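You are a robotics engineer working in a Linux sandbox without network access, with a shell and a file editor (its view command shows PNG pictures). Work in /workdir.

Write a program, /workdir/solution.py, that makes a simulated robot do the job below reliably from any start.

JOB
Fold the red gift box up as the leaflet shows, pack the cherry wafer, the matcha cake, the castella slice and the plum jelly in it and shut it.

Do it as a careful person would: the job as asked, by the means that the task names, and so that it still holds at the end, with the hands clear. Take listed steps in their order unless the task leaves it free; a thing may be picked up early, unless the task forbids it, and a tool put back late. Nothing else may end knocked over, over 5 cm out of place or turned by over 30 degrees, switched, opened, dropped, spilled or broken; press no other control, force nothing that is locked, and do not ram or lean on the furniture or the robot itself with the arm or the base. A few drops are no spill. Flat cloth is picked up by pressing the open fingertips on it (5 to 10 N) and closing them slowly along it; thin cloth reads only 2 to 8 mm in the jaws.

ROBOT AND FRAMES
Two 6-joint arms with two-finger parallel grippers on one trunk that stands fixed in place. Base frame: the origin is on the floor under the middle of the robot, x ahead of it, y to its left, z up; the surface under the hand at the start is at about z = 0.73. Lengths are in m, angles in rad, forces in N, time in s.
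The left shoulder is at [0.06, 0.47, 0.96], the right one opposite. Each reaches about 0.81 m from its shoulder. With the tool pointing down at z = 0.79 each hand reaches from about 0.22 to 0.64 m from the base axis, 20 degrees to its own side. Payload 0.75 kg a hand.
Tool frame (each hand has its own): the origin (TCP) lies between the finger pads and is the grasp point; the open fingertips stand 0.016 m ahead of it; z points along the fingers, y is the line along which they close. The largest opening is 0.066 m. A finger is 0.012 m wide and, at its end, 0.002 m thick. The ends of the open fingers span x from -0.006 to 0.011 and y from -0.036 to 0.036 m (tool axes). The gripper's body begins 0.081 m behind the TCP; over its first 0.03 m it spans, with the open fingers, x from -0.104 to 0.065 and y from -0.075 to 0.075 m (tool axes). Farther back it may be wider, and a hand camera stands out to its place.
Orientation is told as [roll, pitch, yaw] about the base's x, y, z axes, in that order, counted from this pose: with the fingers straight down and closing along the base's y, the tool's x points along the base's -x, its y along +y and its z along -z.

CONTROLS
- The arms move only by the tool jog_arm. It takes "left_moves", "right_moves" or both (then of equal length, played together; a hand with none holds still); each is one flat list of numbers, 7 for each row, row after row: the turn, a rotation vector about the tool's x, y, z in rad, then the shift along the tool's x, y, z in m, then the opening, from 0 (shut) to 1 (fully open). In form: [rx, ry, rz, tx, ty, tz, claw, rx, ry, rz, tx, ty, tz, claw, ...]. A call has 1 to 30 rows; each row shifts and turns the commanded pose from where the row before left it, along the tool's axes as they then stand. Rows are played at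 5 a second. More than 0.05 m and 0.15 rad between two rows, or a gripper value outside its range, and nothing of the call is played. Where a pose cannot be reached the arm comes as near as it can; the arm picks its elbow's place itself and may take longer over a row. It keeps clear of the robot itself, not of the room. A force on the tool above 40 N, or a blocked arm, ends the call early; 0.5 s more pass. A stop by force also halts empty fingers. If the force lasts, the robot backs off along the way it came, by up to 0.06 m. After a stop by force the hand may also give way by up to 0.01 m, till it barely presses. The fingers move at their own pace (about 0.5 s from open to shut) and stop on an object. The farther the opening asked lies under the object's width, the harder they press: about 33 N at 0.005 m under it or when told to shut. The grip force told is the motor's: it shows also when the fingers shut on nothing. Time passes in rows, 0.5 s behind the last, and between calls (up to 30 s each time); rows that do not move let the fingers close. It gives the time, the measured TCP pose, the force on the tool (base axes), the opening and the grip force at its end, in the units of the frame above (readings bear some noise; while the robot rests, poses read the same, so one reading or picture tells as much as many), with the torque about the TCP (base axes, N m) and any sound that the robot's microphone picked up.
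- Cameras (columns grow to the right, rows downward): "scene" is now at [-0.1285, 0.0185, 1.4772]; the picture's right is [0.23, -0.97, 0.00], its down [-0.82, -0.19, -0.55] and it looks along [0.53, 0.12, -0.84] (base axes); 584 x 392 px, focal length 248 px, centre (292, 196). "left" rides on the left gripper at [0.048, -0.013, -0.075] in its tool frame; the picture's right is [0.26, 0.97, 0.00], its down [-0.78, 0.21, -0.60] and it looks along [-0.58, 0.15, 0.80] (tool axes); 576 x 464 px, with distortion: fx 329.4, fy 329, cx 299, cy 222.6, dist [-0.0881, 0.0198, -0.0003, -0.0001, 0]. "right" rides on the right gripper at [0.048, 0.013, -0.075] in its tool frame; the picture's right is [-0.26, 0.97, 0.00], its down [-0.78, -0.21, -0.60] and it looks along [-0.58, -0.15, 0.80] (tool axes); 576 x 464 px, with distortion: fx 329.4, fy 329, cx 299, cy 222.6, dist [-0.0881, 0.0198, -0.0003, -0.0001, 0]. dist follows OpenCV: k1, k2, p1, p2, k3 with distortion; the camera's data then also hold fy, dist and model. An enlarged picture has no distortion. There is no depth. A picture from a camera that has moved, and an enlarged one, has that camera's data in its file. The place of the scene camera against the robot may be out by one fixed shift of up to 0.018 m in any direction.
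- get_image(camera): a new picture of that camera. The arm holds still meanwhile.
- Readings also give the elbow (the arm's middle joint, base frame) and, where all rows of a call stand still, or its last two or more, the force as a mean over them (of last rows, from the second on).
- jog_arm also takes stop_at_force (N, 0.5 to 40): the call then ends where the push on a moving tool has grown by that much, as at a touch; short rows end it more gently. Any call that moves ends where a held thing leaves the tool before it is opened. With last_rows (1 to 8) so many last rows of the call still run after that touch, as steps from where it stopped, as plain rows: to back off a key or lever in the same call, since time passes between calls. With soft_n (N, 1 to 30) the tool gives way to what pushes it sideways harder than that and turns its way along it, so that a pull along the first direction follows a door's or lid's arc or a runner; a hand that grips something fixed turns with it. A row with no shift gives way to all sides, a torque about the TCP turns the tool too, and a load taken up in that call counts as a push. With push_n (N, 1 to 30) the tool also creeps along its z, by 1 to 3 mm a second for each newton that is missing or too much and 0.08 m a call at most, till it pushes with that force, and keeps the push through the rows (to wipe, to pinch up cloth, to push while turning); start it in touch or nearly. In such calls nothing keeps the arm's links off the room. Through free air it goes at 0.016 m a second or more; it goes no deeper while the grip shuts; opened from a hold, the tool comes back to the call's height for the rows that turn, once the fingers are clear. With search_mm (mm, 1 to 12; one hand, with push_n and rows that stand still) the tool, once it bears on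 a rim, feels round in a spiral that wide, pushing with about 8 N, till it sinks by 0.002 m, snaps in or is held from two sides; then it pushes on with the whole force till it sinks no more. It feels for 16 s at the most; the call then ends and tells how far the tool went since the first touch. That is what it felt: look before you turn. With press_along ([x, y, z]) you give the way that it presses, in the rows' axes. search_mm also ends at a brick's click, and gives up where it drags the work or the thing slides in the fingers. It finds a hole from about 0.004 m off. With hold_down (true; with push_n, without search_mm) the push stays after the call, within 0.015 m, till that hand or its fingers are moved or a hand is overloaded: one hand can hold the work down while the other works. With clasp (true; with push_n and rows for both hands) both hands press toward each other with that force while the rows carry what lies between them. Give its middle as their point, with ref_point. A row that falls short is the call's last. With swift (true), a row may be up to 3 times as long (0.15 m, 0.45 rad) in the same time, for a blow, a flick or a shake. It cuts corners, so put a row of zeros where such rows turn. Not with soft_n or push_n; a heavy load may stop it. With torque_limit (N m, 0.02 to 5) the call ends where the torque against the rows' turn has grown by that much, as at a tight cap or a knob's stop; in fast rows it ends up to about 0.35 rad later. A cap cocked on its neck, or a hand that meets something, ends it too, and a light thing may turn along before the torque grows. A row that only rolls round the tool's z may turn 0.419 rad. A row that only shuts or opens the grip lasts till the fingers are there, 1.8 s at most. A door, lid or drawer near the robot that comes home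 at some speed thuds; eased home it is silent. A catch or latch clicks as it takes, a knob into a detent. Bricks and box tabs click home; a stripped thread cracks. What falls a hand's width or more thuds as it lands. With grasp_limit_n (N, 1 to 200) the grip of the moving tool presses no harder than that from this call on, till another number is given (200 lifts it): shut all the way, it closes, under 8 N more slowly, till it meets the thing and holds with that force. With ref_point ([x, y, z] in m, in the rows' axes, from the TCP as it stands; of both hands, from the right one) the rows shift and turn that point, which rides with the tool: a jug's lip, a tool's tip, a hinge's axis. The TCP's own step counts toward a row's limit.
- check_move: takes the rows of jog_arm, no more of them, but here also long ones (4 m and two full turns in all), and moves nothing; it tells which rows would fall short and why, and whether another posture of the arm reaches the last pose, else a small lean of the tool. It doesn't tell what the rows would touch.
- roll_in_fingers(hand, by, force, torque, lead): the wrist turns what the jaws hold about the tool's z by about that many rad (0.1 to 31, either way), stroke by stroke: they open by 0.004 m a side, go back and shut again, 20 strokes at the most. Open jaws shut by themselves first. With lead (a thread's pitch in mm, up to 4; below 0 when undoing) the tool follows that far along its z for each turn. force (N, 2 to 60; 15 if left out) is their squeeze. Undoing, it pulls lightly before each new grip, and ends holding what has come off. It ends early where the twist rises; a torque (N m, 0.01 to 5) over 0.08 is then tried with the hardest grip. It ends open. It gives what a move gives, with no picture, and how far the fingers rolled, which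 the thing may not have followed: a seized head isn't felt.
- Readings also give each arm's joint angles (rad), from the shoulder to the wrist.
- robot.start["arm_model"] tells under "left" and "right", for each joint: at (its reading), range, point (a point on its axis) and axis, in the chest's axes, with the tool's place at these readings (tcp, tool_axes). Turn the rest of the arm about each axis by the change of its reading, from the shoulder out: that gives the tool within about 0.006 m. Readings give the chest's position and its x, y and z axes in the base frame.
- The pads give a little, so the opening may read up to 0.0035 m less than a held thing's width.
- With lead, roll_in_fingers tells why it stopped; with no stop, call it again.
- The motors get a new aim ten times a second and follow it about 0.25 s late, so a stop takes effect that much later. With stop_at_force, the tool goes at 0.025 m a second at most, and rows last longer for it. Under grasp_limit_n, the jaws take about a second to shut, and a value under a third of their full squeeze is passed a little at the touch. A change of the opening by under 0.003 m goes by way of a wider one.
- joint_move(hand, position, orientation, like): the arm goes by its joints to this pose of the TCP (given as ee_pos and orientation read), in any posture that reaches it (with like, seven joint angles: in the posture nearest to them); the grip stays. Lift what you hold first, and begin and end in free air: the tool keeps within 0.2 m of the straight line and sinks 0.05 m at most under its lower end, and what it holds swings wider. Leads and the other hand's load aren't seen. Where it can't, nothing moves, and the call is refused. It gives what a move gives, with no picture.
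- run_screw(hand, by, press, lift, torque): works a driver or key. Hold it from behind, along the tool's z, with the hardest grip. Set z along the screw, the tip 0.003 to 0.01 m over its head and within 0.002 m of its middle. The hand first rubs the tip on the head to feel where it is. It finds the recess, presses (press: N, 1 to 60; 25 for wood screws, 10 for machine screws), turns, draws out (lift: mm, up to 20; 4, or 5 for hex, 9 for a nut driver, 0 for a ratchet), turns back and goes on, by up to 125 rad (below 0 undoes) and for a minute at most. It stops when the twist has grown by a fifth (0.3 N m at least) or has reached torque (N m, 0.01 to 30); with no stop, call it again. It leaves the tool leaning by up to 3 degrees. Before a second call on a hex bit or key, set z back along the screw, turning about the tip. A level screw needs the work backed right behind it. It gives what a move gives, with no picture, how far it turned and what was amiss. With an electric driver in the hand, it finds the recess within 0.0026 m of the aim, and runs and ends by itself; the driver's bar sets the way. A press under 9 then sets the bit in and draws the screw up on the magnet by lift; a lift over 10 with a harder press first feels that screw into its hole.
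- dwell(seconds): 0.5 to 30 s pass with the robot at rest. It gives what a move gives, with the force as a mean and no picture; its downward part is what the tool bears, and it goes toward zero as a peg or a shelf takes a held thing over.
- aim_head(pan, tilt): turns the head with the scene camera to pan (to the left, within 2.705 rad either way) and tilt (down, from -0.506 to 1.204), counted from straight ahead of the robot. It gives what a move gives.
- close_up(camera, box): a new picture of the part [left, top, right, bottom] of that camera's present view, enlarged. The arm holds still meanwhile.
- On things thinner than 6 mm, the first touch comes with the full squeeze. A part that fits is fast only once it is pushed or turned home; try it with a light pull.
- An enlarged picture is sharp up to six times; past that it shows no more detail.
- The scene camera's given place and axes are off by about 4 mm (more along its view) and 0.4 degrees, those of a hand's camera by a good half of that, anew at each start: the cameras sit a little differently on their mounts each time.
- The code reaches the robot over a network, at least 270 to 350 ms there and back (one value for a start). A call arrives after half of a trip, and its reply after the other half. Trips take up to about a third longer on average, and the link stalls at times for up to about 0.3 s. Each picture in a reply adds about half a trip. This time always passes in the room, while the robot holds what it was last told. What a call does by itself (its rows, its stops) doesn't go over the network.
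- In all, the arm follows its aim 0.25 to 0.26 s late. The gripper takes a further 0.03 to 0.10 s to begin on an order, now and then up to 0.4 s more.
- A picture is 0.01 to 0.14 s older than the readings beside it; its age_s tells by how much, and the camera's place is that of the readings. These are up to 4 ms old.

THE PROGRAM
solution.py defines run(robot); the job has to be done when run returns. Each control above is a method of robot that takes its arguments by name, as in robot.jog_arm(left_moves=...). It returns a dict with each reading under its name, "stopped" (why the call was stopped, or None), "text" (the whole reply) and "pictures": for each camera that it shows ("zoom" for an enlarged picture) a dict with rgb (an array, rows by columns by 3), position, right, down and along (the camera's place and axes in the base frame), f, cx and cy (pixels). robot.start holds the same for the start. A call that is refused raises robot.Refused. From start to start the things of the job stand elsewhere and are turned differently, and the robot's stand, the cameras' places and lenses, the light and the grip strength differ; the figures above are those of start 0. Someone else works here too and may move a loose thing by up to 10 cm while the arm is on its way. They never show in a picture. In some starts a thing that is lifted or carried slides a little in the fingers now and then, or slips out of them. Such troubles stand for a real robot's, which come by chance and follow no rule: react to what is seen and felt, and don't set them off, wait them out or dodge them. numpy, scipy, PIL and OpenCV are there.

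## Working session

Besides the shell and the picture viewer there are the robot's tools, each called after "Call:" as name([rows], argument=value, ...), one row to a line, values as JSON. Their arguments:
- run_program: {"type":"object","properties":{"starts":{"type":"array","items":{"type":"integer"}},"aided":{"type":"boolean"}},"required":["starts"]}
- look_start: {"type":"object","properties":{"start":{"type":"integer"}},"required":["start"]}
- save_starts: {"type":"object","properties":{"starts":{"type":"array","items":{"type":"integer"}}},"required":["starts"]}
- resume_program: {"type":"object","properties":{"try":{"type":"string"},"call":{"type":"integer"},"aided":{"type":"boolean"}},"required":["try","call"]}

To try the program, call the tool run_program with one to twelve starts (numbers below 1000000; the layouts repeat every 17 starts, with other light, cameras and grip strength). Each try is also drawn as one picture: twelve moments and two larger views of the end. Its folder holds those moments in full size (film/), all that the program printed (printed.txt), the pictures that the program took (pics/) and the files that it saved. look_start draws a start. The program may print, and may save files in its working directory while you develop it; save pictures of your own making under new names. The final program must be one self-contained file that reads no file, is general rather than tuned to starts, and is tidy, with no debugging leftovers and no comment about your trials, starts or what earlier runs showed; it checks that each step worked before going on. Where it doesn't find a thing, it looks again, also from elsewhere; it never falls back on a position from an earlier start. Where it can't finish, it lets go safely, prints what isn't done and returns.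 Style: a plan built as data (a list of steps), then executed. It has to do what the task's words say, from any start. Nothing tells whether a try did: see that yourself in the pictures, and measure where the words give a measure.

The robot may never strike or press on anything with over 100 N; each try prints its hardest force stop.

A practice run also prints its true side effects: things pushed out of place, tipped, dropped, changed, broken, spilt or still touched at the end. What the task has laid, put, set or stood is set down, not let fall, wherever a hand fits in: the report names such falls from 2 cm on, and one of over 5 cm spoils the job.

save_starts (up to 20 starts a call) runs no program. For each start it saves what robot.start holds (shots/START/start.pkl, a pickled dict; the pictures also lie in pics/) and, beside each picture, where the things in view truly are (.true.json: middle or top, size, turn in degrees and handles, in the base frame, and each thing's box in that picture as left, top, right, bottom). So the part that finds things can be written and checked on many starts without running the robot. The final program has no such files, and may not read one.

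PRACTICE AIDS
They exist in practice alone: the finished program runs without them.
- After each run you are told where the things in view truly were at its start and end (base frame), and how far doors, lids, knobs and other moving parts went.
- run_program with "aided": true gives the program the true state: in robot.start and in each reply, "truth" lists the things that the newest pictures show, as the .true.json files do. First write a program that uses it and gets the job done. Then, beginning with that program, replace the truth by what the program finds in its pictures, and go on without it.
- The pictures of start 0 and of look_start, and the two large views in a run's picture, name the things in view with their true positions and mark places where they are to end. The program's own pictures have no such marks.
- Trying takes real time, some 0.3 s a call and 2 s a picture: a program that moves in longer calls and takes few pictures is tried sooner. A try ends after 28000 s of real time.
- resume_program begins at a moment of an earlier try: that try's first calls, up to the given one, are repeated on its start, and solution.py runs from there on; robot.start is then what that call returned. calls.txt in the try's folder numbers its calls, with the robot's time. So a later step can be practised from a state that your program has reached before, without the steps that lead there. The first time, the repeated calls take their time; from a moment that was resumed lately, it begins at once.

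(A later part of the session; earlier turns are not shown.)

View /workdir/pics/s.png

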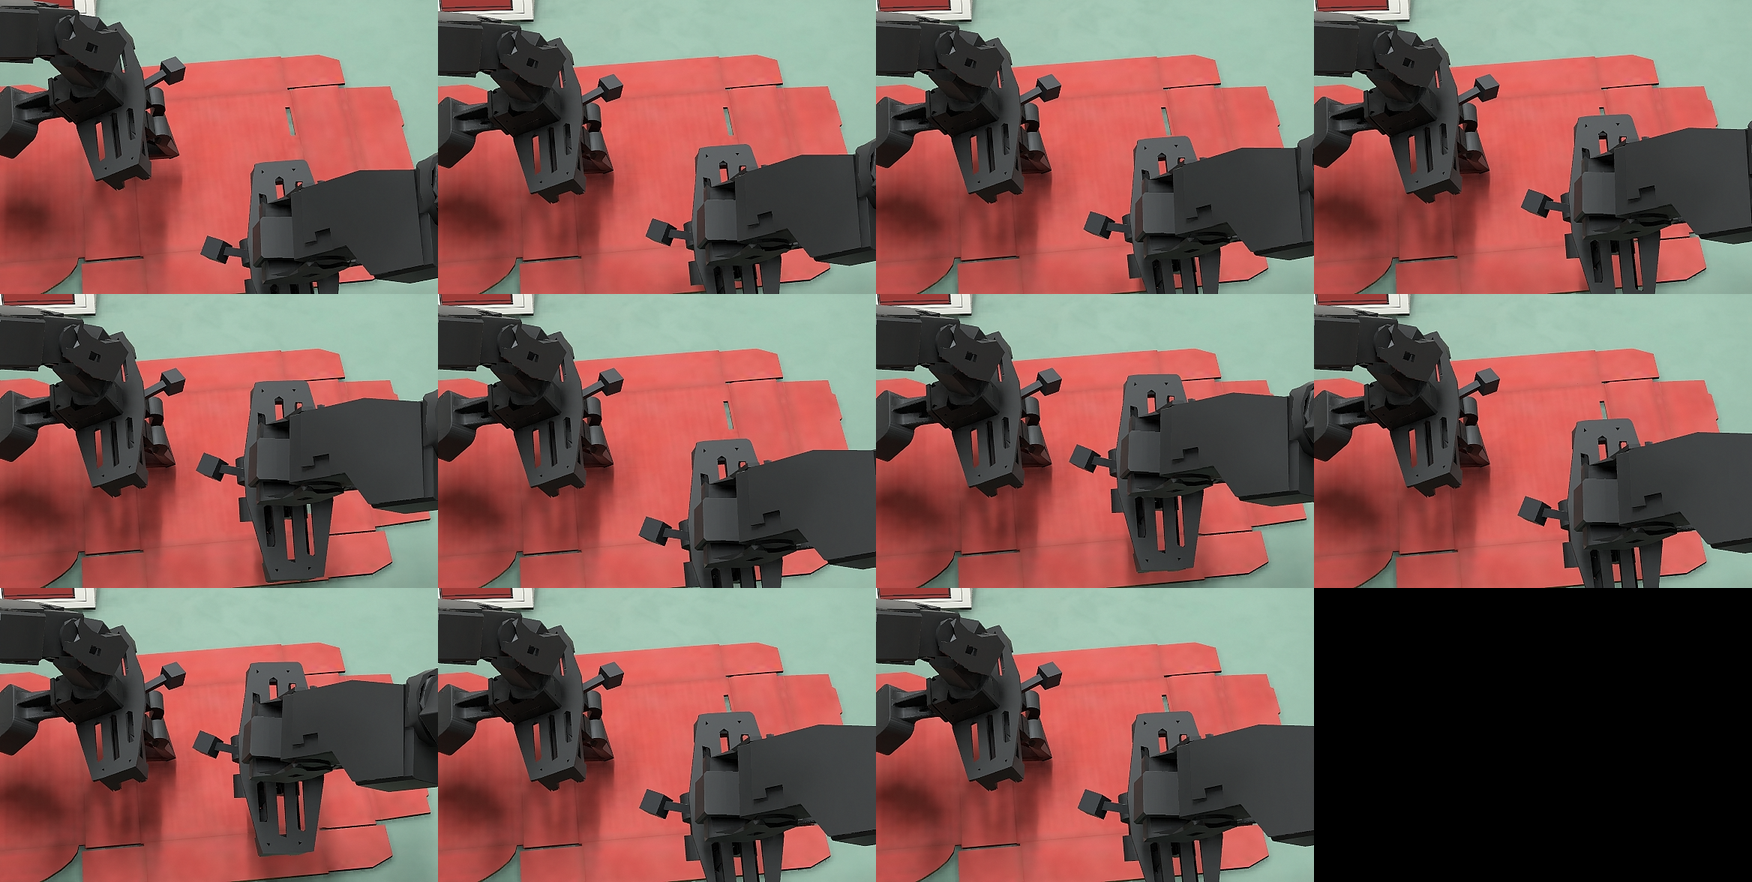

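```bash
cd /workdir; ls; wc -l src/*.py exp.py dev.py solution.py; cat src/a_geometry.py src/b_arm.py
```

```text
FS.pkl
V.pkl
V2.pkl
__pycache__
dev.py
exp.py
fit0.py
fit1.py
fit2.py
geo0.py
kin.py
pics
reach.py
runs
servo.py
servo2.py
shots
solution.py
src
start0
tipcal.py
tipcal2.py
tipcal3.py
tipcal4.py
   69 src/a_geometry.py
  220 src/b_arm.py
  155 src/c_vision.py
   92 src/d_calibrate.py
  117 src/e_robot.py
   33 exp.py
   31 dev.py
   23 solution.py
  740 total
import cv2
import numpy as np
from scipy.ndimage import map_coordinates
from scipy.spatial.transform import Rotation

MM = 0.001
TABLE = 0.730                       # height of the table top
CARD = 3 * MM                       # thickness of the card
UP = np.array([0.0, 0.0, 1.0])
HANDS = ("left", "right")
SIDE = {"left": 1, "right": -1}


class Trouble(Exception):
    """A step could not be done."""


# ---------------------------------------------------------------- geometry

def vec(*a):
    return np.array(a, float)


def unit(v):
    v = np.asarray(v, float)
    return v / np.linalg.norm(v)


def turn(v):
    """Rotation matrix of a rotation vector."""
    return cv2.Rodrigues(np.asarray(v, float))[0]


def turn_of(m):
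    """Rotation vector of a rotation matrix."""
    return Rotation.from_matrix(m).as_rotvec()


def axes(z, y):
    """Tool axes with the fingers along z, closing as nearly along y as can be."""
    z = unit(z)
    y = unit(np.asarray(y, float) - z * (z @ np.asarray(y, float)))
    return np.stack([np.cross(y, z), y, z], 1)


def sind(a):
    return np.sin(np.radians(a))


def cosd(a):
    return np.cos(np.radians(a))


def wrap(a, period=2 * np.pi):
    return (a + period / 2) % period - period / 2


def solve(residual, x, step, rounds=4):
    """Gauss-Newton least squares; gives the solution and its information matrix."""
    x = np.array(x, float)
    step = np.broadcast_to(step, x.shape)
    for _ in range(rounds):
        r = residual(x)
        jac = np.stack([(residual(x + d) - r) / s for d, s in zip(np.diag(step), step)], 1)
        x = x - np.linalg.lstsq(jac, r, rcond=None)[0]
    return x, jac.T @ jac


DOWNWARD = axes(-UP, (0, 1, 0))
from a_geometry import *  # DEV
# -------------------------------------------------------------------- arms

JOINTS = [0, 1, 3, 4, 5, 6]                             # the model's third joint is fixed
STIFFNESS = vec(43, 265, 227, 10, 37, 10)               # N m / rad of the joint servos
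FRICTION = vec(5.0, 1.7, 3.5, 3.0, 1.7, 3.0) * 1e-3     # rad of lag without load
LOAD_FRICTION = 1.9e-3                                  # further rad of lag for each N m
SAG = 3.25e-3                                           # rad for each N m of weight
TIP = vec(0.003, 0, 0.016)                              # middle of the fingers' ends, tool axes
JAW = 0.066                                             # widest opening
ROW = 0.2                                               # seconds


class Way:
    """A waypoint: fingertip place, tool axes, opening (m) and the force to bear there."""

    def __init__(self, p, rot, gap=0.0, force=(0, 0, 0), speed=0.15):
        self.p, self.rot, self.gap = np.array(p, float), rot, gap
        self.force, self.speed = np.array(force, float), speed

    def but(self, shift=0.0, **changes):
        fields = dict(p=self.p + shift, rot=self.rot, gap=self.gap, force=self.force, speed=self.speed)
        return Way(**{**fields, **changes})

    def towards(self, other, s):
        return Way(self.p + s * (other.p - self.p),
                   turn(s * turn_of(other.rot @ self.rot.T)) @ self.rot,
                   self.gap + s * (other.gap - self.gap),
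                   self.force + s * (other.force - self.force), other.speed)

    def rows_to(self, other):
        need = max(np.linalg.norm(other.p - self.p) / (other.speed * ROW),
                   np.linalg.norm(turn_of(other.rot @ self.rot.T)) / 0.11,
                   np.linalg.norm(other.force - self.force) / 3.0,
                   abs(other.gap - self.gap) / 0.02)
        return max(1, int(np.ceil(need - 1e-6)))


class Arm:
    """One arm: its chain, its calibration, and commands that make up for friction and sag."""

    def __init__(self, start, name):
        model, chest = start["arm_model"][name], np.array(start["chest position"])
        self.name, self.side = name, SIDE[name]
        self.zero = np.array(model["at"])[JOINTS]
        self.limits = np.array(model["range"])[JOINTS]
        self.points = np.array(model["point"])[JOINTS] + chest
        self.hinges = np.array([unit(a) for a in np.array(model["axis"])[JOINTS]])
        self.tcp = np.array(model["tcp"]) + chest
        self.tool = Rotation.from_matrix(np.array(model["tool_axes"]).T).as_matrix()
        self.shoulder = self.points[1]
        self.error = np.zeros(15)       # joint zeros, base shift, camera shift, camera turn
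        self.read(start)
        self.mount = None               # the hand camera's told pose in tool axes
        self.settle(*self.chain(self.q)[:2], self.width)

    def chain(self, q):
        """TCP, tool axes, Jacobian and joint places at these joint angles."""
        rot, shift, places, hinges = np.eye(3), np.zeros(3), [], []
        for hinge, point, angle in zip(self.hinges, self.points, q - self.zero):
            places.append(rot @ point + shift)
            hinges.append(rot @ hinge)
            step = turn(hinge * angle)
            shift = shift + rot @ (point - step @ point)
            rot = rot @ step
        tcp, places, hinges = rot @ self.tcp + shift, np.array(places), np.array(hinges)
        return tcp, rot @ self.tool, np.vstack([np.cross(hinges, tcp - places).T, hinges.T]), places

    def invert(self, tcp, rot, q):
        """Joint angles near q for a pose, and by how much they miss it."""
        weight = vec(1, 1, 1, 0.2, 0.2, 0.2)
        for _ in range(60):
            p, r, jac, _ = self.chain(q)
            miss = weight * np.r_[tcp - p, turn_of(rot @ r.T)]
            if np.abs(miss).max() < 2e-5:
                break
            jac = jac * weight[:, None]
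            step = jac.T @ np.linalg.solve(jac @ jac.T + 1e-5 * np.eye(6), miss)
            q = np.clip(q + step * min(1.0, 0.3 / np.abs(step).max()), *self.limits.T)
        return q, np.linalg.norm(miss)

    def weight_torque(self, q):
        tcp, rot, jac, at = self.chain(q)
        masses = vec(0, 0.8, 0.35, 0.4, 0.12, 0.45)
        centres = np.array([at[0], (at[1] + at[2]) / 2, 0.4 * at[2] + 0.6 * at[3], (at[3] + at[4]) / 2,
                            (at[4] + at[5]) / 2, tcp - rot @ vec(0.005, 0, 0.1)])
        return np.array([jac[3:, j] @ np.cross(masses[j:] @ (centres[j:] - at[j]), -9.81 * UP)
                         for j in range(6)])

    def read(self, reply):
        rot = Rotation.from_euler("xyz", reply[self.name + "_orientation"]).as_matrix() @ DOWNWARD
        self.q = self.invert(np.array(reply[self.name + "_ee_pos"]), rot,
                             np.array(reply[self.name + "_joint angles"])[JOINTS])[0]
        self.width = reply[self.name + "_width"]
        self.felt = np.array(reply[self.name + "_ft_force"])

    def read_camera(self, place, rot):
        """Joint angles from the camera pose told with a picture, which is newer than the last reading."""
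        if self.mount is None:
            tcp, tool = self.chain(self.q)[:2]
            self.mount = (tool.T @ (place - tcp), tool.T @ rot)
        tool = rot @ self.mount[1].T
        self.q = self.invert(place - tool @ self.mount[0], tool, self.q)[0]

    def settle(self, tcp, rot, gap):
        """Take this commanded pose as the one that the next rows start from."""
        self.command, self.aim, self.sense = (tcp, rot), self.q, np.zeros(6)
        self.way = Way(*self.tip(), gap)

    def true_tool(self, q, error=None):
        error = self.error if error is None else error
        tcp, rot = self.chain(q + error[:6])[:2]
        return tcp + error[6:9], rot

    def tip(self):
        """Where the fingertips truly are, and the tool's true axes."""
        tcp, rot = self.true_tool(self.q)
        return tcp + rot @ TIP, rot

    def joints_for(self, way, near, rounds=25):
        """Joint angles near `near` for a waypoint, and by how much the fingertips miss it.

        With the wrist nearly straight or the arm stretched, the tool's axes give way before its tip does."""
        weight = vec(1, 1, 1, 0.02, 0.02, 0.02)
        damping = vec(0.002, 0.002, 0.002, 0.004, 0.001, 0.001)
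        low, high = self.limits[:, 0] + 0.04, self.limits[:, 1] - 0.04
        low[2] = 0.55
        q = np.array(near, float)
        for k in range(rounds + 2):
            tcp, rot, jac, _ = self.chain(q + self.error[:6])
            miss = np.r_[way.p - tcp - rot @ TIP - self.error[6:9], turn_of(way.rot @ rot.T)]
            jac[:3] += np.cross(jac[3:].T, rot @ TIP).T
            jac = jac * weight[:, None]
            for _ in range(2):
                step = np.linalg.solve(jac.T @ jac + np.diag(damping ** 2), jac.T @ (weight * miss))
                jac = jac * ~((q <= low) & (step < 0) | (q >= high) & (step > 0))
            q = np.clip(q + step * min(1.0, 0.3 / (np.abs(step).max() + 1e-9)), low, high)
            if np.abs(step).max() < 2e-4:
                break
        return q, np.linalg.norm(miss[:3]), np.linalg.norm(miss[3:])

    def row(self, way):
        """The jog row that brings the fingertips to this waypoint."""
        q, miss, askew = self.joints_for(way, self.aim, 3)
        if miss > 4 * MM or askew > 0.35:
            raise Trouble("the %s hand cannot reach %s" % (self.name, np.round(way.p, 3)))
        self.sense = np.clip(self.sense + (q - self.aim) / 1e-3, -1, 1)
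        self.aim, self.way = q, way
        _, rot, jac, _ = self.chain(q)
        push = jac.T @ np.r_[way.force, np.cross(rot @ TIP, way.force)]
        weight = self.weight_torque(q)
        lead = self.sense * (FRICTION + LOAD_FRICTION * np.abs(weight)) - SAG * weight + push / STIFFNESS
        tcp, rot = self.chain(np.clip(q + lead, *self.limits.T))[:2]
        last_tcp, last_rot = self.command
        spin, shift = turn_of(last_rot.T @ rot), last_rot.T @ (tcp - last_tcp)
        spin *= min(1.0, 0.148 / (np.linalg.norm(spin) + 1e-9))
        shift *= min(1.0, 0.049 / (np.linalg.norm(shift) + 1e-9))
        self.command = (last_tcp + last_rot @ shift, last_rot @ turn(spin))
        return [float(a) for a in (*spin, *shift, np.clip(way.gap / JAW, 0, 1))]


class Hands:
    """Both arms, moved along waypoints."""

    def __init__(self, robot):
        self.robot = robot
        self.arms = {name: Arm(robot.start, name) for name in HANDS}
        self.heard = ""

    def __getitem__(self, name):
        return self.arms[name]

    def take(self, reply):
        for arm in self.arms.values():
            arm.read(reply)
        self.heard += " ".join(line for line in reply["text"].splitlines() if "sound" in line)
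        self.reply = reply
        return reply

    def move(self, paths, **options):
        """Follow a list of waypoints with each hand named; equally long lists run in step."""
        paths = {name: [path] if isinstance(path, Way) else list(path) for name, path in paths.items()}
        length = max(map(len, paths.values()))
        last = {name: self[name].way for name in paths}
        fine = {name: [] for name in paths}
        for k in range(length):
            goal = {name: path[min(k, len(path) - 1)] for name, path in paths.items()}
            n = max(last[name].rows_to(goal[name]) for name in paths)
            for name in paths:
                fine[name] += [last[name].towards(goal[name], (i + 1) / n) for i in range(n)]
            last = goal
        total = len(next(iter(fine.values())))
        for k in range(0, total, 30):
            before = {name: dict(vars(self[name])) for name in paths}
            try:
                rows = {name + "_moves": [a for way in ways[k:k + 30] for a in self[name].row(way)]
                        for name, ways in fine.items()}
            except Trouble:
                for name in paths:
                    vars(self[name]).update(before[name])
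                raise
            reply = self.take(self.robot.jog_arm(**rows, **options))
            if reply["stopped"]:
                for name in paths:
                    arm = self[name]
                    arm.settle(*arm.chain(arm.q)[:2], arm.way.gap)
                return reply["stopped"]
        return None

    def swing(self, name, way, like):
        """Go by the joints, through free air, to the posture nearest to `like`."""
        arm = self[name]
        q, miss, _ = arm.joints_for(way, like)
        if miss > 4 * MM:
            raise Trouble("the %s hand cannot reach %s" % (name, np.round(way.p, 3)))
        tcp, rot = arm.chain(q)[:2]
        self.take(self.robot.joint_move(
            hand=name, position=tcp.tolist(), like=np.insert(q, 2, 0.0).tolist(),
            orientation=Rotation.from_matrix(rot @ DOWNWARD).as_euler("xyz").tolist()))
        arm.settle(tcp, rot, arm.way.gap)
```

```bash
cd /workdir; cat src/c_vision.py src/d_calibrate.py src/e_robot.py; cat exp.py solution.py dev.py
```

```text
from b_arm import *  # DEV
# ----------------------------------------------------------------- cameras

class View:
    """A picture with its camera."""

    def __init__(self, picture):
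        self.rgb = np.asarray(picture["rgb"])
        self.place = np.array(picture["position"], float)
        self.rot = Rotation.from_matrix(np.stack([picture[k] for k in ("right", "down", "along")], 1)).as_matrix()
        self.focal = vec(picture["f"], picture.get("fy", picture["f"]))
        self.centre = vec(picture["cx"], picture["cy"])
        self.dist = np.array(picture.get("dist", np.zeros(5)), float)
        self.told = (self.place, self.rot)
        self.size = vec(self.rgb.shape[1], self.rgb.shape[0])
        self.hidden = np.zeros(self.rgb.shape[:2], bool)
        rgb = cv2.GaussianBlur(self.rgb.astype(np.float32), (0, 0), 0.7)
        self.red = rgb[..., 0] - rgb[..., 1:].max(2)
        self.smooth = rgb

    def project(self, points, pose=None):
        place, rot = pose or (self.place, self.rot)
        local = (np.asarray(points) - place) @ rot
        flat = local[..., :2] / np.maximum(local[..., 2:], 1e-3)
        r2 = np.minimum((flat ** 2).sum(-1, keepdims=True), 3.0)
        return self.centre + self.focal * flat * (1 + self.dist[0] * r2 + self.dist[1] * r2 ** 2)

    def rays(self, pixels):
        bent = (np.asarray(pixels, float) - self.centre) / self.focal
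        flat = bent
        for _ in range(8):
            r2 = (flat ** 2).sum(-1, keepdims=True)
            flat = bent / (1 + self.dist[0] * r2 + self.dist[1] * r2 ** 2)
        return np.concatenate([flat, np.ones_like(flat[..., :1])], -1) @ self.rot.T

    def on_level(self, pixels, z):
        rays = self.rays(pixels)
        return self.place + rays * (z - self.place[2]) / rays[..., 2:]

    def sample(self, image, pixels, outside=np.nan):
        return map_coordinates(image, [pixels[..., 1] - 0.5, pixels[..., 0] - 0.5], order=1, cval=outside)

    def shows(self, pixels):
        inside = ((pixels > 2) & (pixels < self.size - 2)).all(-1)
        at = np.clip(pixels, 0, self.size - 1).astype(int)
        return inside & ~self.hidden[at[..., 1], at[..., 0]]

    def card(self):
        """Mask of what has the card's red."""
        r, g, b = np.moveaxis(self.smooth, 2, 0)
        return (self.red > 0.27 * r) & (r > 45) & (g - b < 0.3 * (r - b))


def nudged(pose, change):
    return pose[0] + change[:3], turn(change[3:]) @ pose[1]


def find_edges(view, pixels, normals, reach):
    """Along each outward normal, where red ends: the pixel, and whether there is such an edge."""
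    steps = np.arange(-reach - 2, reach + 2.1, 0.5)
    profile = view.sample(view.red, pixels[:, None] + steps[:, None] * normals[:, None])
    drop, steps = np.nan_to_num(profile[:, :-4] - profile[:, 4:]), steps[2:-2]
    best, each = np.argmax(drop * (1 - 0.3 * np.abs(steps) / reach), 1), np.arange(len(pixels))
    near = np.clip(best[:, None] + np.arange(-3, 4), 0, len(steps) - 1)
    weight = np.maximum(drop[each[:, None], near], 0) ** 2 + 1e-9
    found = pixels + normals * ((weight * steps[near]).sum(1) / weight.sum(1))[:, None]
    return found, (drop[each, best] > 22) & view.shows(found)


# --------------------------------------------------------------- the blank

# Half of the flat blank's outline and one of its slots, in mm: u across, v from the floor's middle to the lid.
OUTLINE = np.array([
    (70.8, 323.3), (82.4, 283.7), (87.9, 283.8), (88, 276.7), (127.3, 261.1), (127.3, 180.3), (118.7, 163.3),
    (108.6, 148.7), (99.6, 140.4), (93.4, 137.4), (87.9, 136.7), (87.9, 130.8), (91.7, 130.8), (91.7, 81),
    (95.1, 79), (95.1, 134.1), (127.9, 134.1), (138, 113.9), (138, 79), (139.9, 79), (139.9, -79), (138, -79),
    (138, -118.5), (128.1, -138.6), (95.2, -138.6), (95.2, -79), (92.5, -81), (93.4, -130), (89.3, -130),
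    (86.3, -183.2), (68, -183.2), (66, -186.3), (34, -186.3), (32, -183.2)]) * MM
SLOT = np.array([(32.1, -72.9), (68.9, -72.9), (68.9, -77.5), (32.1, -77.5)]) * MM
BLANK = np.vstack([OUTLINE, OUTLINE[::-1] * (-1, 1)])


def along_edges(rings, pitch=5 * MM):
    """Points along closed polygons, with the outward normal at each."""
    points, normals = [], []
    for ring in rings:
        for a, b in zip(ring, np.roll(ring, -1, 0)):
            n = int(np.linalg.norm(b - a) / pitch + 0.1)
            d = unit(b - a)
            points += [a + (b - a) * (k + 0.5) / n for k in range(n)]
            normals += [(-d[1], d[0])] * n
    return np.array(points), np.array(normals)


RIM, RIM_OUT = along_edges([BLANK, SLOT[::-1], SLOT * (-1, 1)])


def laid(place, flat, z=TABLE + CARD):
    """Points of the flat blank lying at place = (x, y, yaw)."""
    c, s = np.cos(place[2]), np.sin(place[2])
    return np.stack([place[0] + c * flat[..., 0] - s * flat[..., 1],
                     place[1] + s * flat[..., 0] + c * flat[..., 1], z + 0 * flat[..., 0]], -1)


def match_blank(view, pose, place, reach):
    """Match the blank's rim to edges in the picture: the rim points, their pixels, normals, and the count in view."""
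    pixels = view.project(laid(place, RIM), pose)
    tangent = view.project(laid(place, RIM + RIM_OUT[:, ::-1] * (MM, -MM)), pose) - pixels
    outward = view.project(laid(place, RIM + RIM_OUT * MM), pose) - pixels
    normals = tangent[:, ::-1] * (-1, 1) / (np.linalg.norm(tangent, axis=1, keepdims=True) + 1e-9)
    normals *= np.sign((normals * outward).sum(1, keepdims=True))
    found, good = find_edges(view, pixels, normals, reach)
    rays = laid(place, RIM) - pose[0]
    ahead = rays @ pose[1][:, 2] > 0.6 * np.linalg.norm(rays, axis=1)
    good &= ahead
    return RIM[good], found[good], normals[good], (view.shows(pixels) & ahead).sum()


def fit_blank(view, model, x, spread, reaches):
    """Fit x, for which model(x) gives the camera's pose and the blank's place, to the blank's rim.

    Gives x, its information matrix, the number of rim points that agree, and their share of those in view."""
    first = np.array(x, float)
    for reach in reaches:
        rim, found, normals, seen = match_blank(view, *model(x), reach)
        if len(rim) < 12:
            return first, np.zeros((len(first),) * 2), 0, 0.0

        def gaps(x):
            pose, place = model(x)
            return ((view.project(laid(place, rim), pose) - found) * normals).sum(1)

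        for _ in range(3):
            weight = 1 / np.hypot(max(0.4, reach / 5), gaps(x))
            x, info = solve(lambda x: np.r_[weight * gaps(x), (x - first) / spread], x, 1e-5, 1)
    agree = (np.abs(gaps(x)) < 1.0).sum()
    return x, info, agree, agree / max(seen, 1)


def rough_blank(view):
    """Place of the flat blank, from the overlap of its shape with the red on the table."""
    cell = 4 * MM
    xs, ys = np.arange(0.05, 0.95, cell), np.arange(-0.65, 0.65, cell)
    grid = np.stack([*np.meshgrid(xs, ys), np.full((len(ys), len(xs)), TABLE + CARD)], -1)
    red = view.sample(view.card().astype(np.float32), view.project(grid), 0.0)
    half, best = 85, (0.0, None)
    red = cv2.copyMakeBorder(red, half, half, half, half, cv2.BORDER_CONSTANT)
    for yaw in np.radians(np.arange(0, 360, 3)):
        shape = np.zeros((2 * half + 1,) * 2, np.float32)
        cv2.fillPoly(shape, [np.round(laid((0, 0, yaw), BLANK)[:, :2] / cell + half).astype(np.int32)], 1.0)
        shape = (2 * shape - cv2.dilate(shape, np.ones((9, 9)))) / shape.sum()
        _, score, _, at = cv2.minMaxLoc(cv2.matchTemplate(red, shape, cv2.TM_CCORR))
        if score > best[0]:
            best = (score, vec(xs[at[0]], ys[at[1]], yaw))
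    return best[1] if best[0] > 0.6 else None
from c_vision import *  # DEV
# ------------------------------------------------------------- calibration

# Outline of an open finger's end as the hand's camera sees it (tool axes, mm, the +y finger).
FINGER_EDGES = np.array([[(12.4, 42.6, -4), (8.5, 35.2, 16)],
                         [(8.5, 33.0, 16), (-1.2, 33.0, 16)],
                         [(-1.2, 33.0, 16), (-10.9, 36.0, -4)]]) * MM
ERROR_SPREAD = np.r_[[0.012] * 3, [0.04] * 3, [0.008] * 3, [0.002] * 3, [0.003] * 3]
# Views of the blank for calibration: lean away from the shoulder, lean sideways, roll (degrees), aim in x and y.
LOOKS = [(0, 0, 0, 0.0, 0.06), (0, -15, 65, -0.02, 0.10), (15, 30, 60, 0.02, 0.03), (20, 35, -30, 0.04, 0.06),
         (-10, 10, -80, -0.02, 0.12), (5, -30, -100, -0.04, 0.10), (15, -35, -20, -0.04, 0.02)]


def finger_mask(view, arm):
    """Where the open fingers hide a hand camera's picture."""
    hull = np.array([(10, 32, 18), (-4, 32, 18), (-26, 38, -60), (10, 37, 18), (30, 60, -48), (-26, 60, -60)]) * MM
    tcp, rot = arm.chain(arm.q)[:2]
    mask = np.zeros(view.rgb.shape[:2], np.uint8)
    for s in (1, -1):
        pixels = view.project(tcp + hull * (1, s, 1) @ rot.T, view.told)
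        cv2.fillConvexPoly(mask, cv2.convexHull(np.clip(pixels, -3000, 3000).astype(np.int32)), 1)
    return cv2.dilate(mask, np.ones((17, 17))) > 0


def hand_camera(arm, q, told, error=None):
    """True pose of a hand's camera, from the pose told with its picture."""
    error = arm.error if error is None else error
    tcp, rot = arm.chain(q)[:2]
    true_tcp, true_rot = arm.true_tool(q, error)
    return (true_tcp + true_rot @ (rot.T @ (told[0] - tcp) + error[9:12]),
            true_rot @ turn(error[12:15]) @ rot.T @ told[1])


def finger_residual(arm, shots):
    """A function of the arm's errors: how far the fingers' ends lie from where the pictures show them."""
    q, view = shots[0]["q"], shots[0]["view"]
    bright = np.percentile([s["view"].smooth.max(2) for s in shots], 75, axis=0)
    along = np.linspace(0.2, 0.8, 5)[:, None]
    ends = np.array([edge * (1, s, 1) for s in (1, -1) for edge in FINGER_EDGES])
    points = np.concatenate([a + along * (b - a) for a, b in ends])
    heading = np.repeat([unit(b - a) for a, b in ends], len(along), 0)

    def pixels(error, points=points):
        tcp, rot = arm.true_tool(q, error)
        return view.project(tcp + points @ rot.T, hand_camera(arm, q, view.told, error))

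    first = pixels(np.zeros(15))
    normals = (pixels(np.zeros(15), points + MM * heading) - first)[:, ::-1] * (-1, 1)
    normals /= np.linalg.norm(normals, axis=1, keepdims=True)
    normals *= np.repeat((1, -1), len(points) // 2)[:, None]
    steps = np.arange(-20, 20.1, 0.5)
    profile = view.sample(bright, first[:, None] + steps[:, None] * normals[:, None], 0.0)
    rise = profile[:, 4:] - profile[:, :-4]
    good = rise.max(1) > 25
    found = first + normals * steps[2:-2][rise.argmax(1)][:, None]
    return lambda error: ((pixels(error) - found) * normals).sum(1) * good / 3.0


def pose_residual(shot, pose, place):
    """How badly a camera's pose and the blank's place agree with what a picture showed, in spreads."""
    spin = turn(UP * (shot["place"][2] - place[2]))
    position = spin @ (pose[0] - vec(place[0], place[1], 0)) + vec(*shot["place"][:2], 0)
    return shot["weight"] @ np.r_[position - shot["pose"][0], turn_of(spin @ pose[1] @ shot["pose"][1].T)]


def measure_pose(view, pose, place, search):
    """Pose of a camera against the blank, with its weight; None if the picture doesn't tell."""
    tries = [np.zeros(6)]
    if search:
        tries += [np.r_[0, 0, 0, pose[1] @ vec(a, b, 0)] for a, b in 0.07 * vec((1, 0), (-1, 0), (0, 1), (0, -1))]
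    best = None
    for x in tries:
        fit = fit_blank(view, lambda x: (nudged(pose, x), place), x, np.repeat((0.03, 0.12), 3),
                        (40, 28, 18, 10, 5, 3, 3) if search else (14, 8, 4, 3))
        if best is None or fit[2] > best[2]:
            best = fit
        if best[3] > 0.85:
            break
    x, info, agree, share = best
    if agree < 50 or share < 0.6:
        return None
    doubt = 2.0 * np.linalg.inv(info) + np.diag(np.repeat((0.4 * MM, 0.001), 3) ** 2)
    return dict(view=view, pose=nudged(pose, x), place=place, share=share,
                weight=np.linalg.cholesky(np.linalg.inv(doubt)).T)


def leaning(arm, p, out, sideways=0.0, roll=0.0):
    """Tool axes at p: leaning away from the shoulder and towards the robot's front, then rolled (degrees)."""
    away = unit((p - arm.shoulder) * (1, 1, 0))
    across = np.cross(UP, away)
    z = unit(away * np.tan(np.radians(out)) + arm.side * across * np.tan(np.radians(sideways)) - UP)
    return axes(z, across) @ turn(UP * np.radians(-arm.side * roll))
from d_calibrate import *  # DEV
# ------------------------------------------------------ looking and moving

HEAD = dict(pan=0.0, tilt=0.93)


class Bench:
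    """The robot at its table: calibrated hands and cameras."""

    def __init__(self, robot):
        self.robot = robot
        self.hands = Hands(robot)
        self.scene_error = np.zeros(6)
        self.scene = None
        for name in HANDS:
            self.hands[name].read_camera(*View(robot.start["pictures"][name]).told)

    def picture(self, camera):
        reply = self.robot.get_image(camera=camera)
        view = View(reply["pictures"][camera])
        if camera == "scene":
            view.place, view.rot = nudged(view.told, self.scene_error)
            self.scene = view
        else:
            arm = self.hands[camera]
            arm.read_camera(*view.told)
            view.place, view.rot = hand_camera(arm, arm.q, view.told)
            view.hidden = finger_mask(view, arm)
        return view

    def close_up(self, points, margin=8):
        """An enlarged scene picture that shows these points."""
        pixels = self.scene.project(points)
        low, high = pixels.min(0) - margin, pixels.max(0) + margin
        size = self.scene.size * np.clip(((high - low) / self.scene.size).max(), 1 / 6, 1)
        corner = np.clip((low + high - size) / 2, 0, self.scene.size - size)
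        reply = self.robot.close_up(camera="scene", box=[int(a) for a in (*corner, *(corner + size))])
        view = View(reply["pictures"]["zoom"])
        view.place, view.rot = nudged(view.told, self.scene_error)
        return view

    def rest_way(self, name):
        arm = self.hands[name]
        p = vec(0.30, 0.43 * arm.side, 0.96)
        return Way(p, DOWNWARD, JAW, speed=0.24)

    def park(self, names=HANDS):
        paths = {}
        for name in names:
            way = self.hands[name].way
            lifted = way.but(p=vec(*way.p[:2], max(way.p[2], 0.88)), force=np.zeros(3), speed=0.2)
            paths[name] = [lifted, self.rest_way(name)]
        self.hands.move(paths)

    def find_blank(self):
        """Place of the flat blank, and the enlarged picture that showed it."""
        place = rough_blank(self.picture("scene"))
        if place is None:
            return None, None
        view = self.close_up(laid(place, BLANK))
        place, _, agree, _ = fit_blank(view, lambda x: ((view.place, view.rot), x), place, vec(0.05, 0.05, 0.2),
                                       (20, 12, 8, 5))
        return place, view

    def look_round(self, name, place):
        """Pictures of the blank from one hand in many postures; its errors are fitted as they come."""
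        arm, shots = self.hands[name], []
        middle = laid(place, vec(0, 0.06))
        for out, sideways, roll, dx, dy in LOOKS:
            aim = middle + vec(dx, arm.side * dy, 0)
            rot = leaning(arm, aim, out, sideways, roll)
            p = aim - rot @ vec(-0.055, 0, 0.12)
            way = Way(vec(p[0], p[1], max(p[2], 0.84)), rot, JAW, speed=0.2)
            while np.linalg.norm(way.p - 0.21 * rot[:, 2] - arm.shoulder) > 0.56:
                way = way.but(0.02 * unit((arm.shoulder - way.p) * (1, 1, 0)))
            self.hands.move({name: [way, way]})
            view = self.picture(name)
            shot = measure_pose(view, (view.place, view.rot), place, True)
            print(name, 'look', np.round(arm.q, 2), shot and round(shot['share'], 2))  # DEV
            if shot:
                shots.append(dict(shot, q=arm.q))
                arm.error = solve(lambda e: self.arm_residual(arm, shots, e, place), arm.error, 1e-5, 2)[0]
        return shots

    @staticmethod
    def arm_residual(arm, shots, error, place):
        return np.concatenate([pose_residual(s, hand_camera(arm, s["q"], s["view"].told, error), place)
                               for s in shots] + [error / ERROR_SPREAD])

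    def calibrate(self):
        """Fit the errors of both arms and all cameras, using the flat blank as the target; gives its place."""
        self.park()
        self.robot.aim_head(**HEAD)
        place, view = self.find_blank()
        scene = measure_pose(view, (view.place, view.rot), place, False)
        shots = {}
        for name in HANDS:
            shots[name] = self.look_round(name, place)
            self.park([name])
        arms = [self.hands[name] for name in HANDS]
        fingers = [finger_residual(arm, shots[arm.name]) for arm in arms]

        def residual(x):
            parts = [pose_residual(scene, nudged(view.told, x[3:9]), x[:3]), x[3:9] / np.repeat((0.012, 0.006), 3)]
            for arm, finger, error in zip(arms, fingers, x[9:].reshape(2, 15)):
                gaps = finger(error)
                parts += [self.arm_residual(arm, shots[arm.name], error, x[:3]), gaps / (1 + gaps ** 2) ** 0.25]
            return np.concatenate(parts)

        x = solve(residual, np.r_[place, self.scene_error, arms[0].error, arms[1].error], 1e-5, 5)[0]
        print('calib', np.round(x[:3], 4), 'scene', np.round(x[3:9] * 1e3, 1), 'chi', np.sum(residual(x) ** 2), len(residual(x)), 'share', scene['share'])  # DEV
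        print(np.round(x[9:].reshape(2, 15) * 1e3, 1), [np.round(f(e) * 2, 1) for f, e in zip(fingers, x[9:].reshape(2, 15))])  # DEV
        self.scene_error = x[3:9]
        for arm, error in zip(arms, x[9:].reshape(2, 15)):
            arm.error = error
            arm.way = Way(*arm.tip(), arm.way.gap)
        return x[:3]
import sys,pickle;sys.path.insert(0,'/workdir/src')
from e_robot import *
np.set_printoptions(linewidth=200,suppress=True,precision=4)
def truth(T):
    if not T: return ''
    o=[]
    for t in T:
        n=t['name']
        if n=='red gift box': o.insert(0,'box %s %g tilt %g'%(t['centre'],t['yaw'],t['tilt']))
        elif 'now' in t and abs(t['now'])>0.5: o.append('%s %g'%(n[13:].replace('left ','L').replace('right ','R'),t['now']))
    return '; '.join(o)
def save(b,extra,name='state'):
    pickle.dump(({h:vars(b.hands[h]) for h in HANDS},b.scene_error,extra),open(name+'.pkl','wb'))
def restore(robot,path):
    b=Bench.__new__(Bench);b.robot=robot;b.hands=Hands(robot);b.scene=None
    A,b.scene_error,extra=pickle.load(open(path,'rb'))
    for h in HANDS: vars(b.hands[h]).update(A[h])
    return b,extra
class Frame:
    def __init__(s,place): s.o=vec(place[0],place[1],TABLE);s.R=turn(UP*place[2])
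    def p(s,*a): return s.o+s.R@vec(*a)*MM
    def d(s,*a): return s.R@vec(*a)
    def inv(s,p): return s.R.T@(p-s.o)/MM
def rep(b,F,tag,pic=True):
    s=''
    for h in HANDS:
        a=b.hands[h];s+=' %s %s err %s f %s w %.1f|'%(h[0],np.round(F.inv(a.tip()[0]),1),np.round(F.inv(a.tip()[0])-F.inv(a.way.p),1),np.round(F.R.T@a.felt),a.width*1e3)
    T=b.hands.reply.get('truth')
    if pic:
        if b.scene is None: b.picture('scene')
        pix=b.scene.project(F.p(0,0,30) if pic is True else F.p(*pic));w=b.scene.size/4.5
        T=b.robot.close_up(camera='scene',box=[int(a) for a in(*(pix-w/2),*(pix+w/2))]).get('truth')
    print(tag,b.hands.reply['t'],s,truth(T),b.hands.heard);b.hands.heard=''
import sys;sys.path.insert(0,'/workdir')
from exp import *
def run(robot):
    b,place=restore(robot,'/workdir/runs/007_start6/state.pkl');F=Frame(place);H=b.hands
    RL=axes(F.d(0.1,-0.45,-1),F.d(1,0,0)*-1)
    RR=axes(F.d(0.6,0.1,-1),F.d(1,0,0))
    hold=Way(F.p(0,50,3),RL)
    H.move({'left':[hold.but(0.1*UP),hold.but(0.01*UP)],'right':[Way(F.p(-147,-20,100),RR),Way(F.p(-147,-20,10),RR)]});rep(b,F,'over')
    H.move({'left':[hold.but(speed=0.03),hold.but(force=-10*UP)],'right':Way(F.p(-147,-20,1),RR,speed=0.03)});rep(b,F,'down',0)
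    H.move({'right':Way(F.p(-147,-20,1),RR,force=-1*UP,speed=0.03)});rep(b,F,'down',0)
    def at(th,r,f): return Way(F.p(-91.7-r*cosd(th),-20,1.5+r*sind(th)),RR,force=F.d(cosd(th),0,-sind(th))*f,speed=0.03)
    H.move({'right':at(-0.5,49.5,3)});rep(b,F,'in')
    for th in(5,10,20,30,45):
        H.move({'right':at(th,49.5,3)});rep(b,F,th,th in(10,45))
    for th in(60,75,90):
        H.move({'right':at(th,43,0)});rep(b,F,th,th==90)
    H.move({'right':at(30,70,0)});rep(b,F,'off')
    H.take(robot.dwell(seconds=10));rep(b,F,'10s',0)
    H.move({'right':[at(50,40,0),at(90,40,0),at(110,40,0)]});rep(b,F,110)
    H.move({'right':at(45,70,0)});rep(b,F,'off')
    H.move({'right':[at(60,40,0),at(90,40,0),at(110,40,0),at(135,40,0)]});rep(b,F,135)
    H.move({'right':[at(100,50,0),at(45,70,0)]});rep(b,F,'off')
    H.take(robot.dwell(seconds=30));rep(b,F,'30s')
import json,numpy as np,cv2
from PIL import Image
def load(path):
    c=json.load(open(path.replace('.png','.json')))
    c={k:(np.array(v) if isinstance(v,list) else v) for k,v in c.items()}
    c['rgb']=np.array(Image.open(path).convert('RGB'))
    return c
def proj(c,X):
    d=np.asarray(X)-c['position']
    z=d@c['along'];x=d@c['right']/z;y=d@c['down']/z
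    if 'dist' in c:
        k1,k2,p1,p2,k3=c['dist'];r2=x*x+y*y;s=1+k1*r2+k2*r2*r2+k3*r2**3
        x,y=x*s+2*p1*x*y+p2*(r2+2*x*x),y*s+p1*(r2+2*y*y)+2*p2*x*y
    return np.stack([c['cx']+c['f']*x,c['cy']+c.get('fy',c['f'])*y],-1)
def rect(c,o,yaw,ur,vr,z,s=3):
    v=np.arange(vr[1],vr[0],-1/s)/1000;u=np.arange(ur[1],ur[0],-1/s)/1000
    V,U=np.meshgrid(v,u)
    X=np.stack([o[0]+U*np.cos(yaw)-V*np.sin(yaw),o[1]+U*np.sin(yaw)+V*np.cos(yaw),0*U+z],-1)
    p=(proj(c,X)-0.5).astype(np.float32)
    return cv2.remap(c['rgb'],p[...,0],p[...,1],cv2.INTER_CUBIC)
def sheet(paths,out,cols=3,scale=1.0):
    ims=[Image.open(p).convert('RGB') if isinstance(p,str) else Image.fromarray(p) for p in paths]
    ims=[i.resize((int(i.width*scale),int(i.height*scale)),Image.LANCZOS) for i in ims]
    w=max(i.width for i in ims);h=max(i.height for i in ims)
    cols=min(cols,len(ims))
    W=Image.new('RGB',(w*cols,h*((len(ims)+cols-1)//cols)))
    for j,i in enumerate(ims): W.paste(i,((j%cols)*w,(j//cols)*h))
    W.save(out)
if __name__=='__main__':
    import sys
    sheet(sys.argv[3:],'/workdir/pics/s.png',int(sys.argv[1]),float(sys.argv[2]))
```

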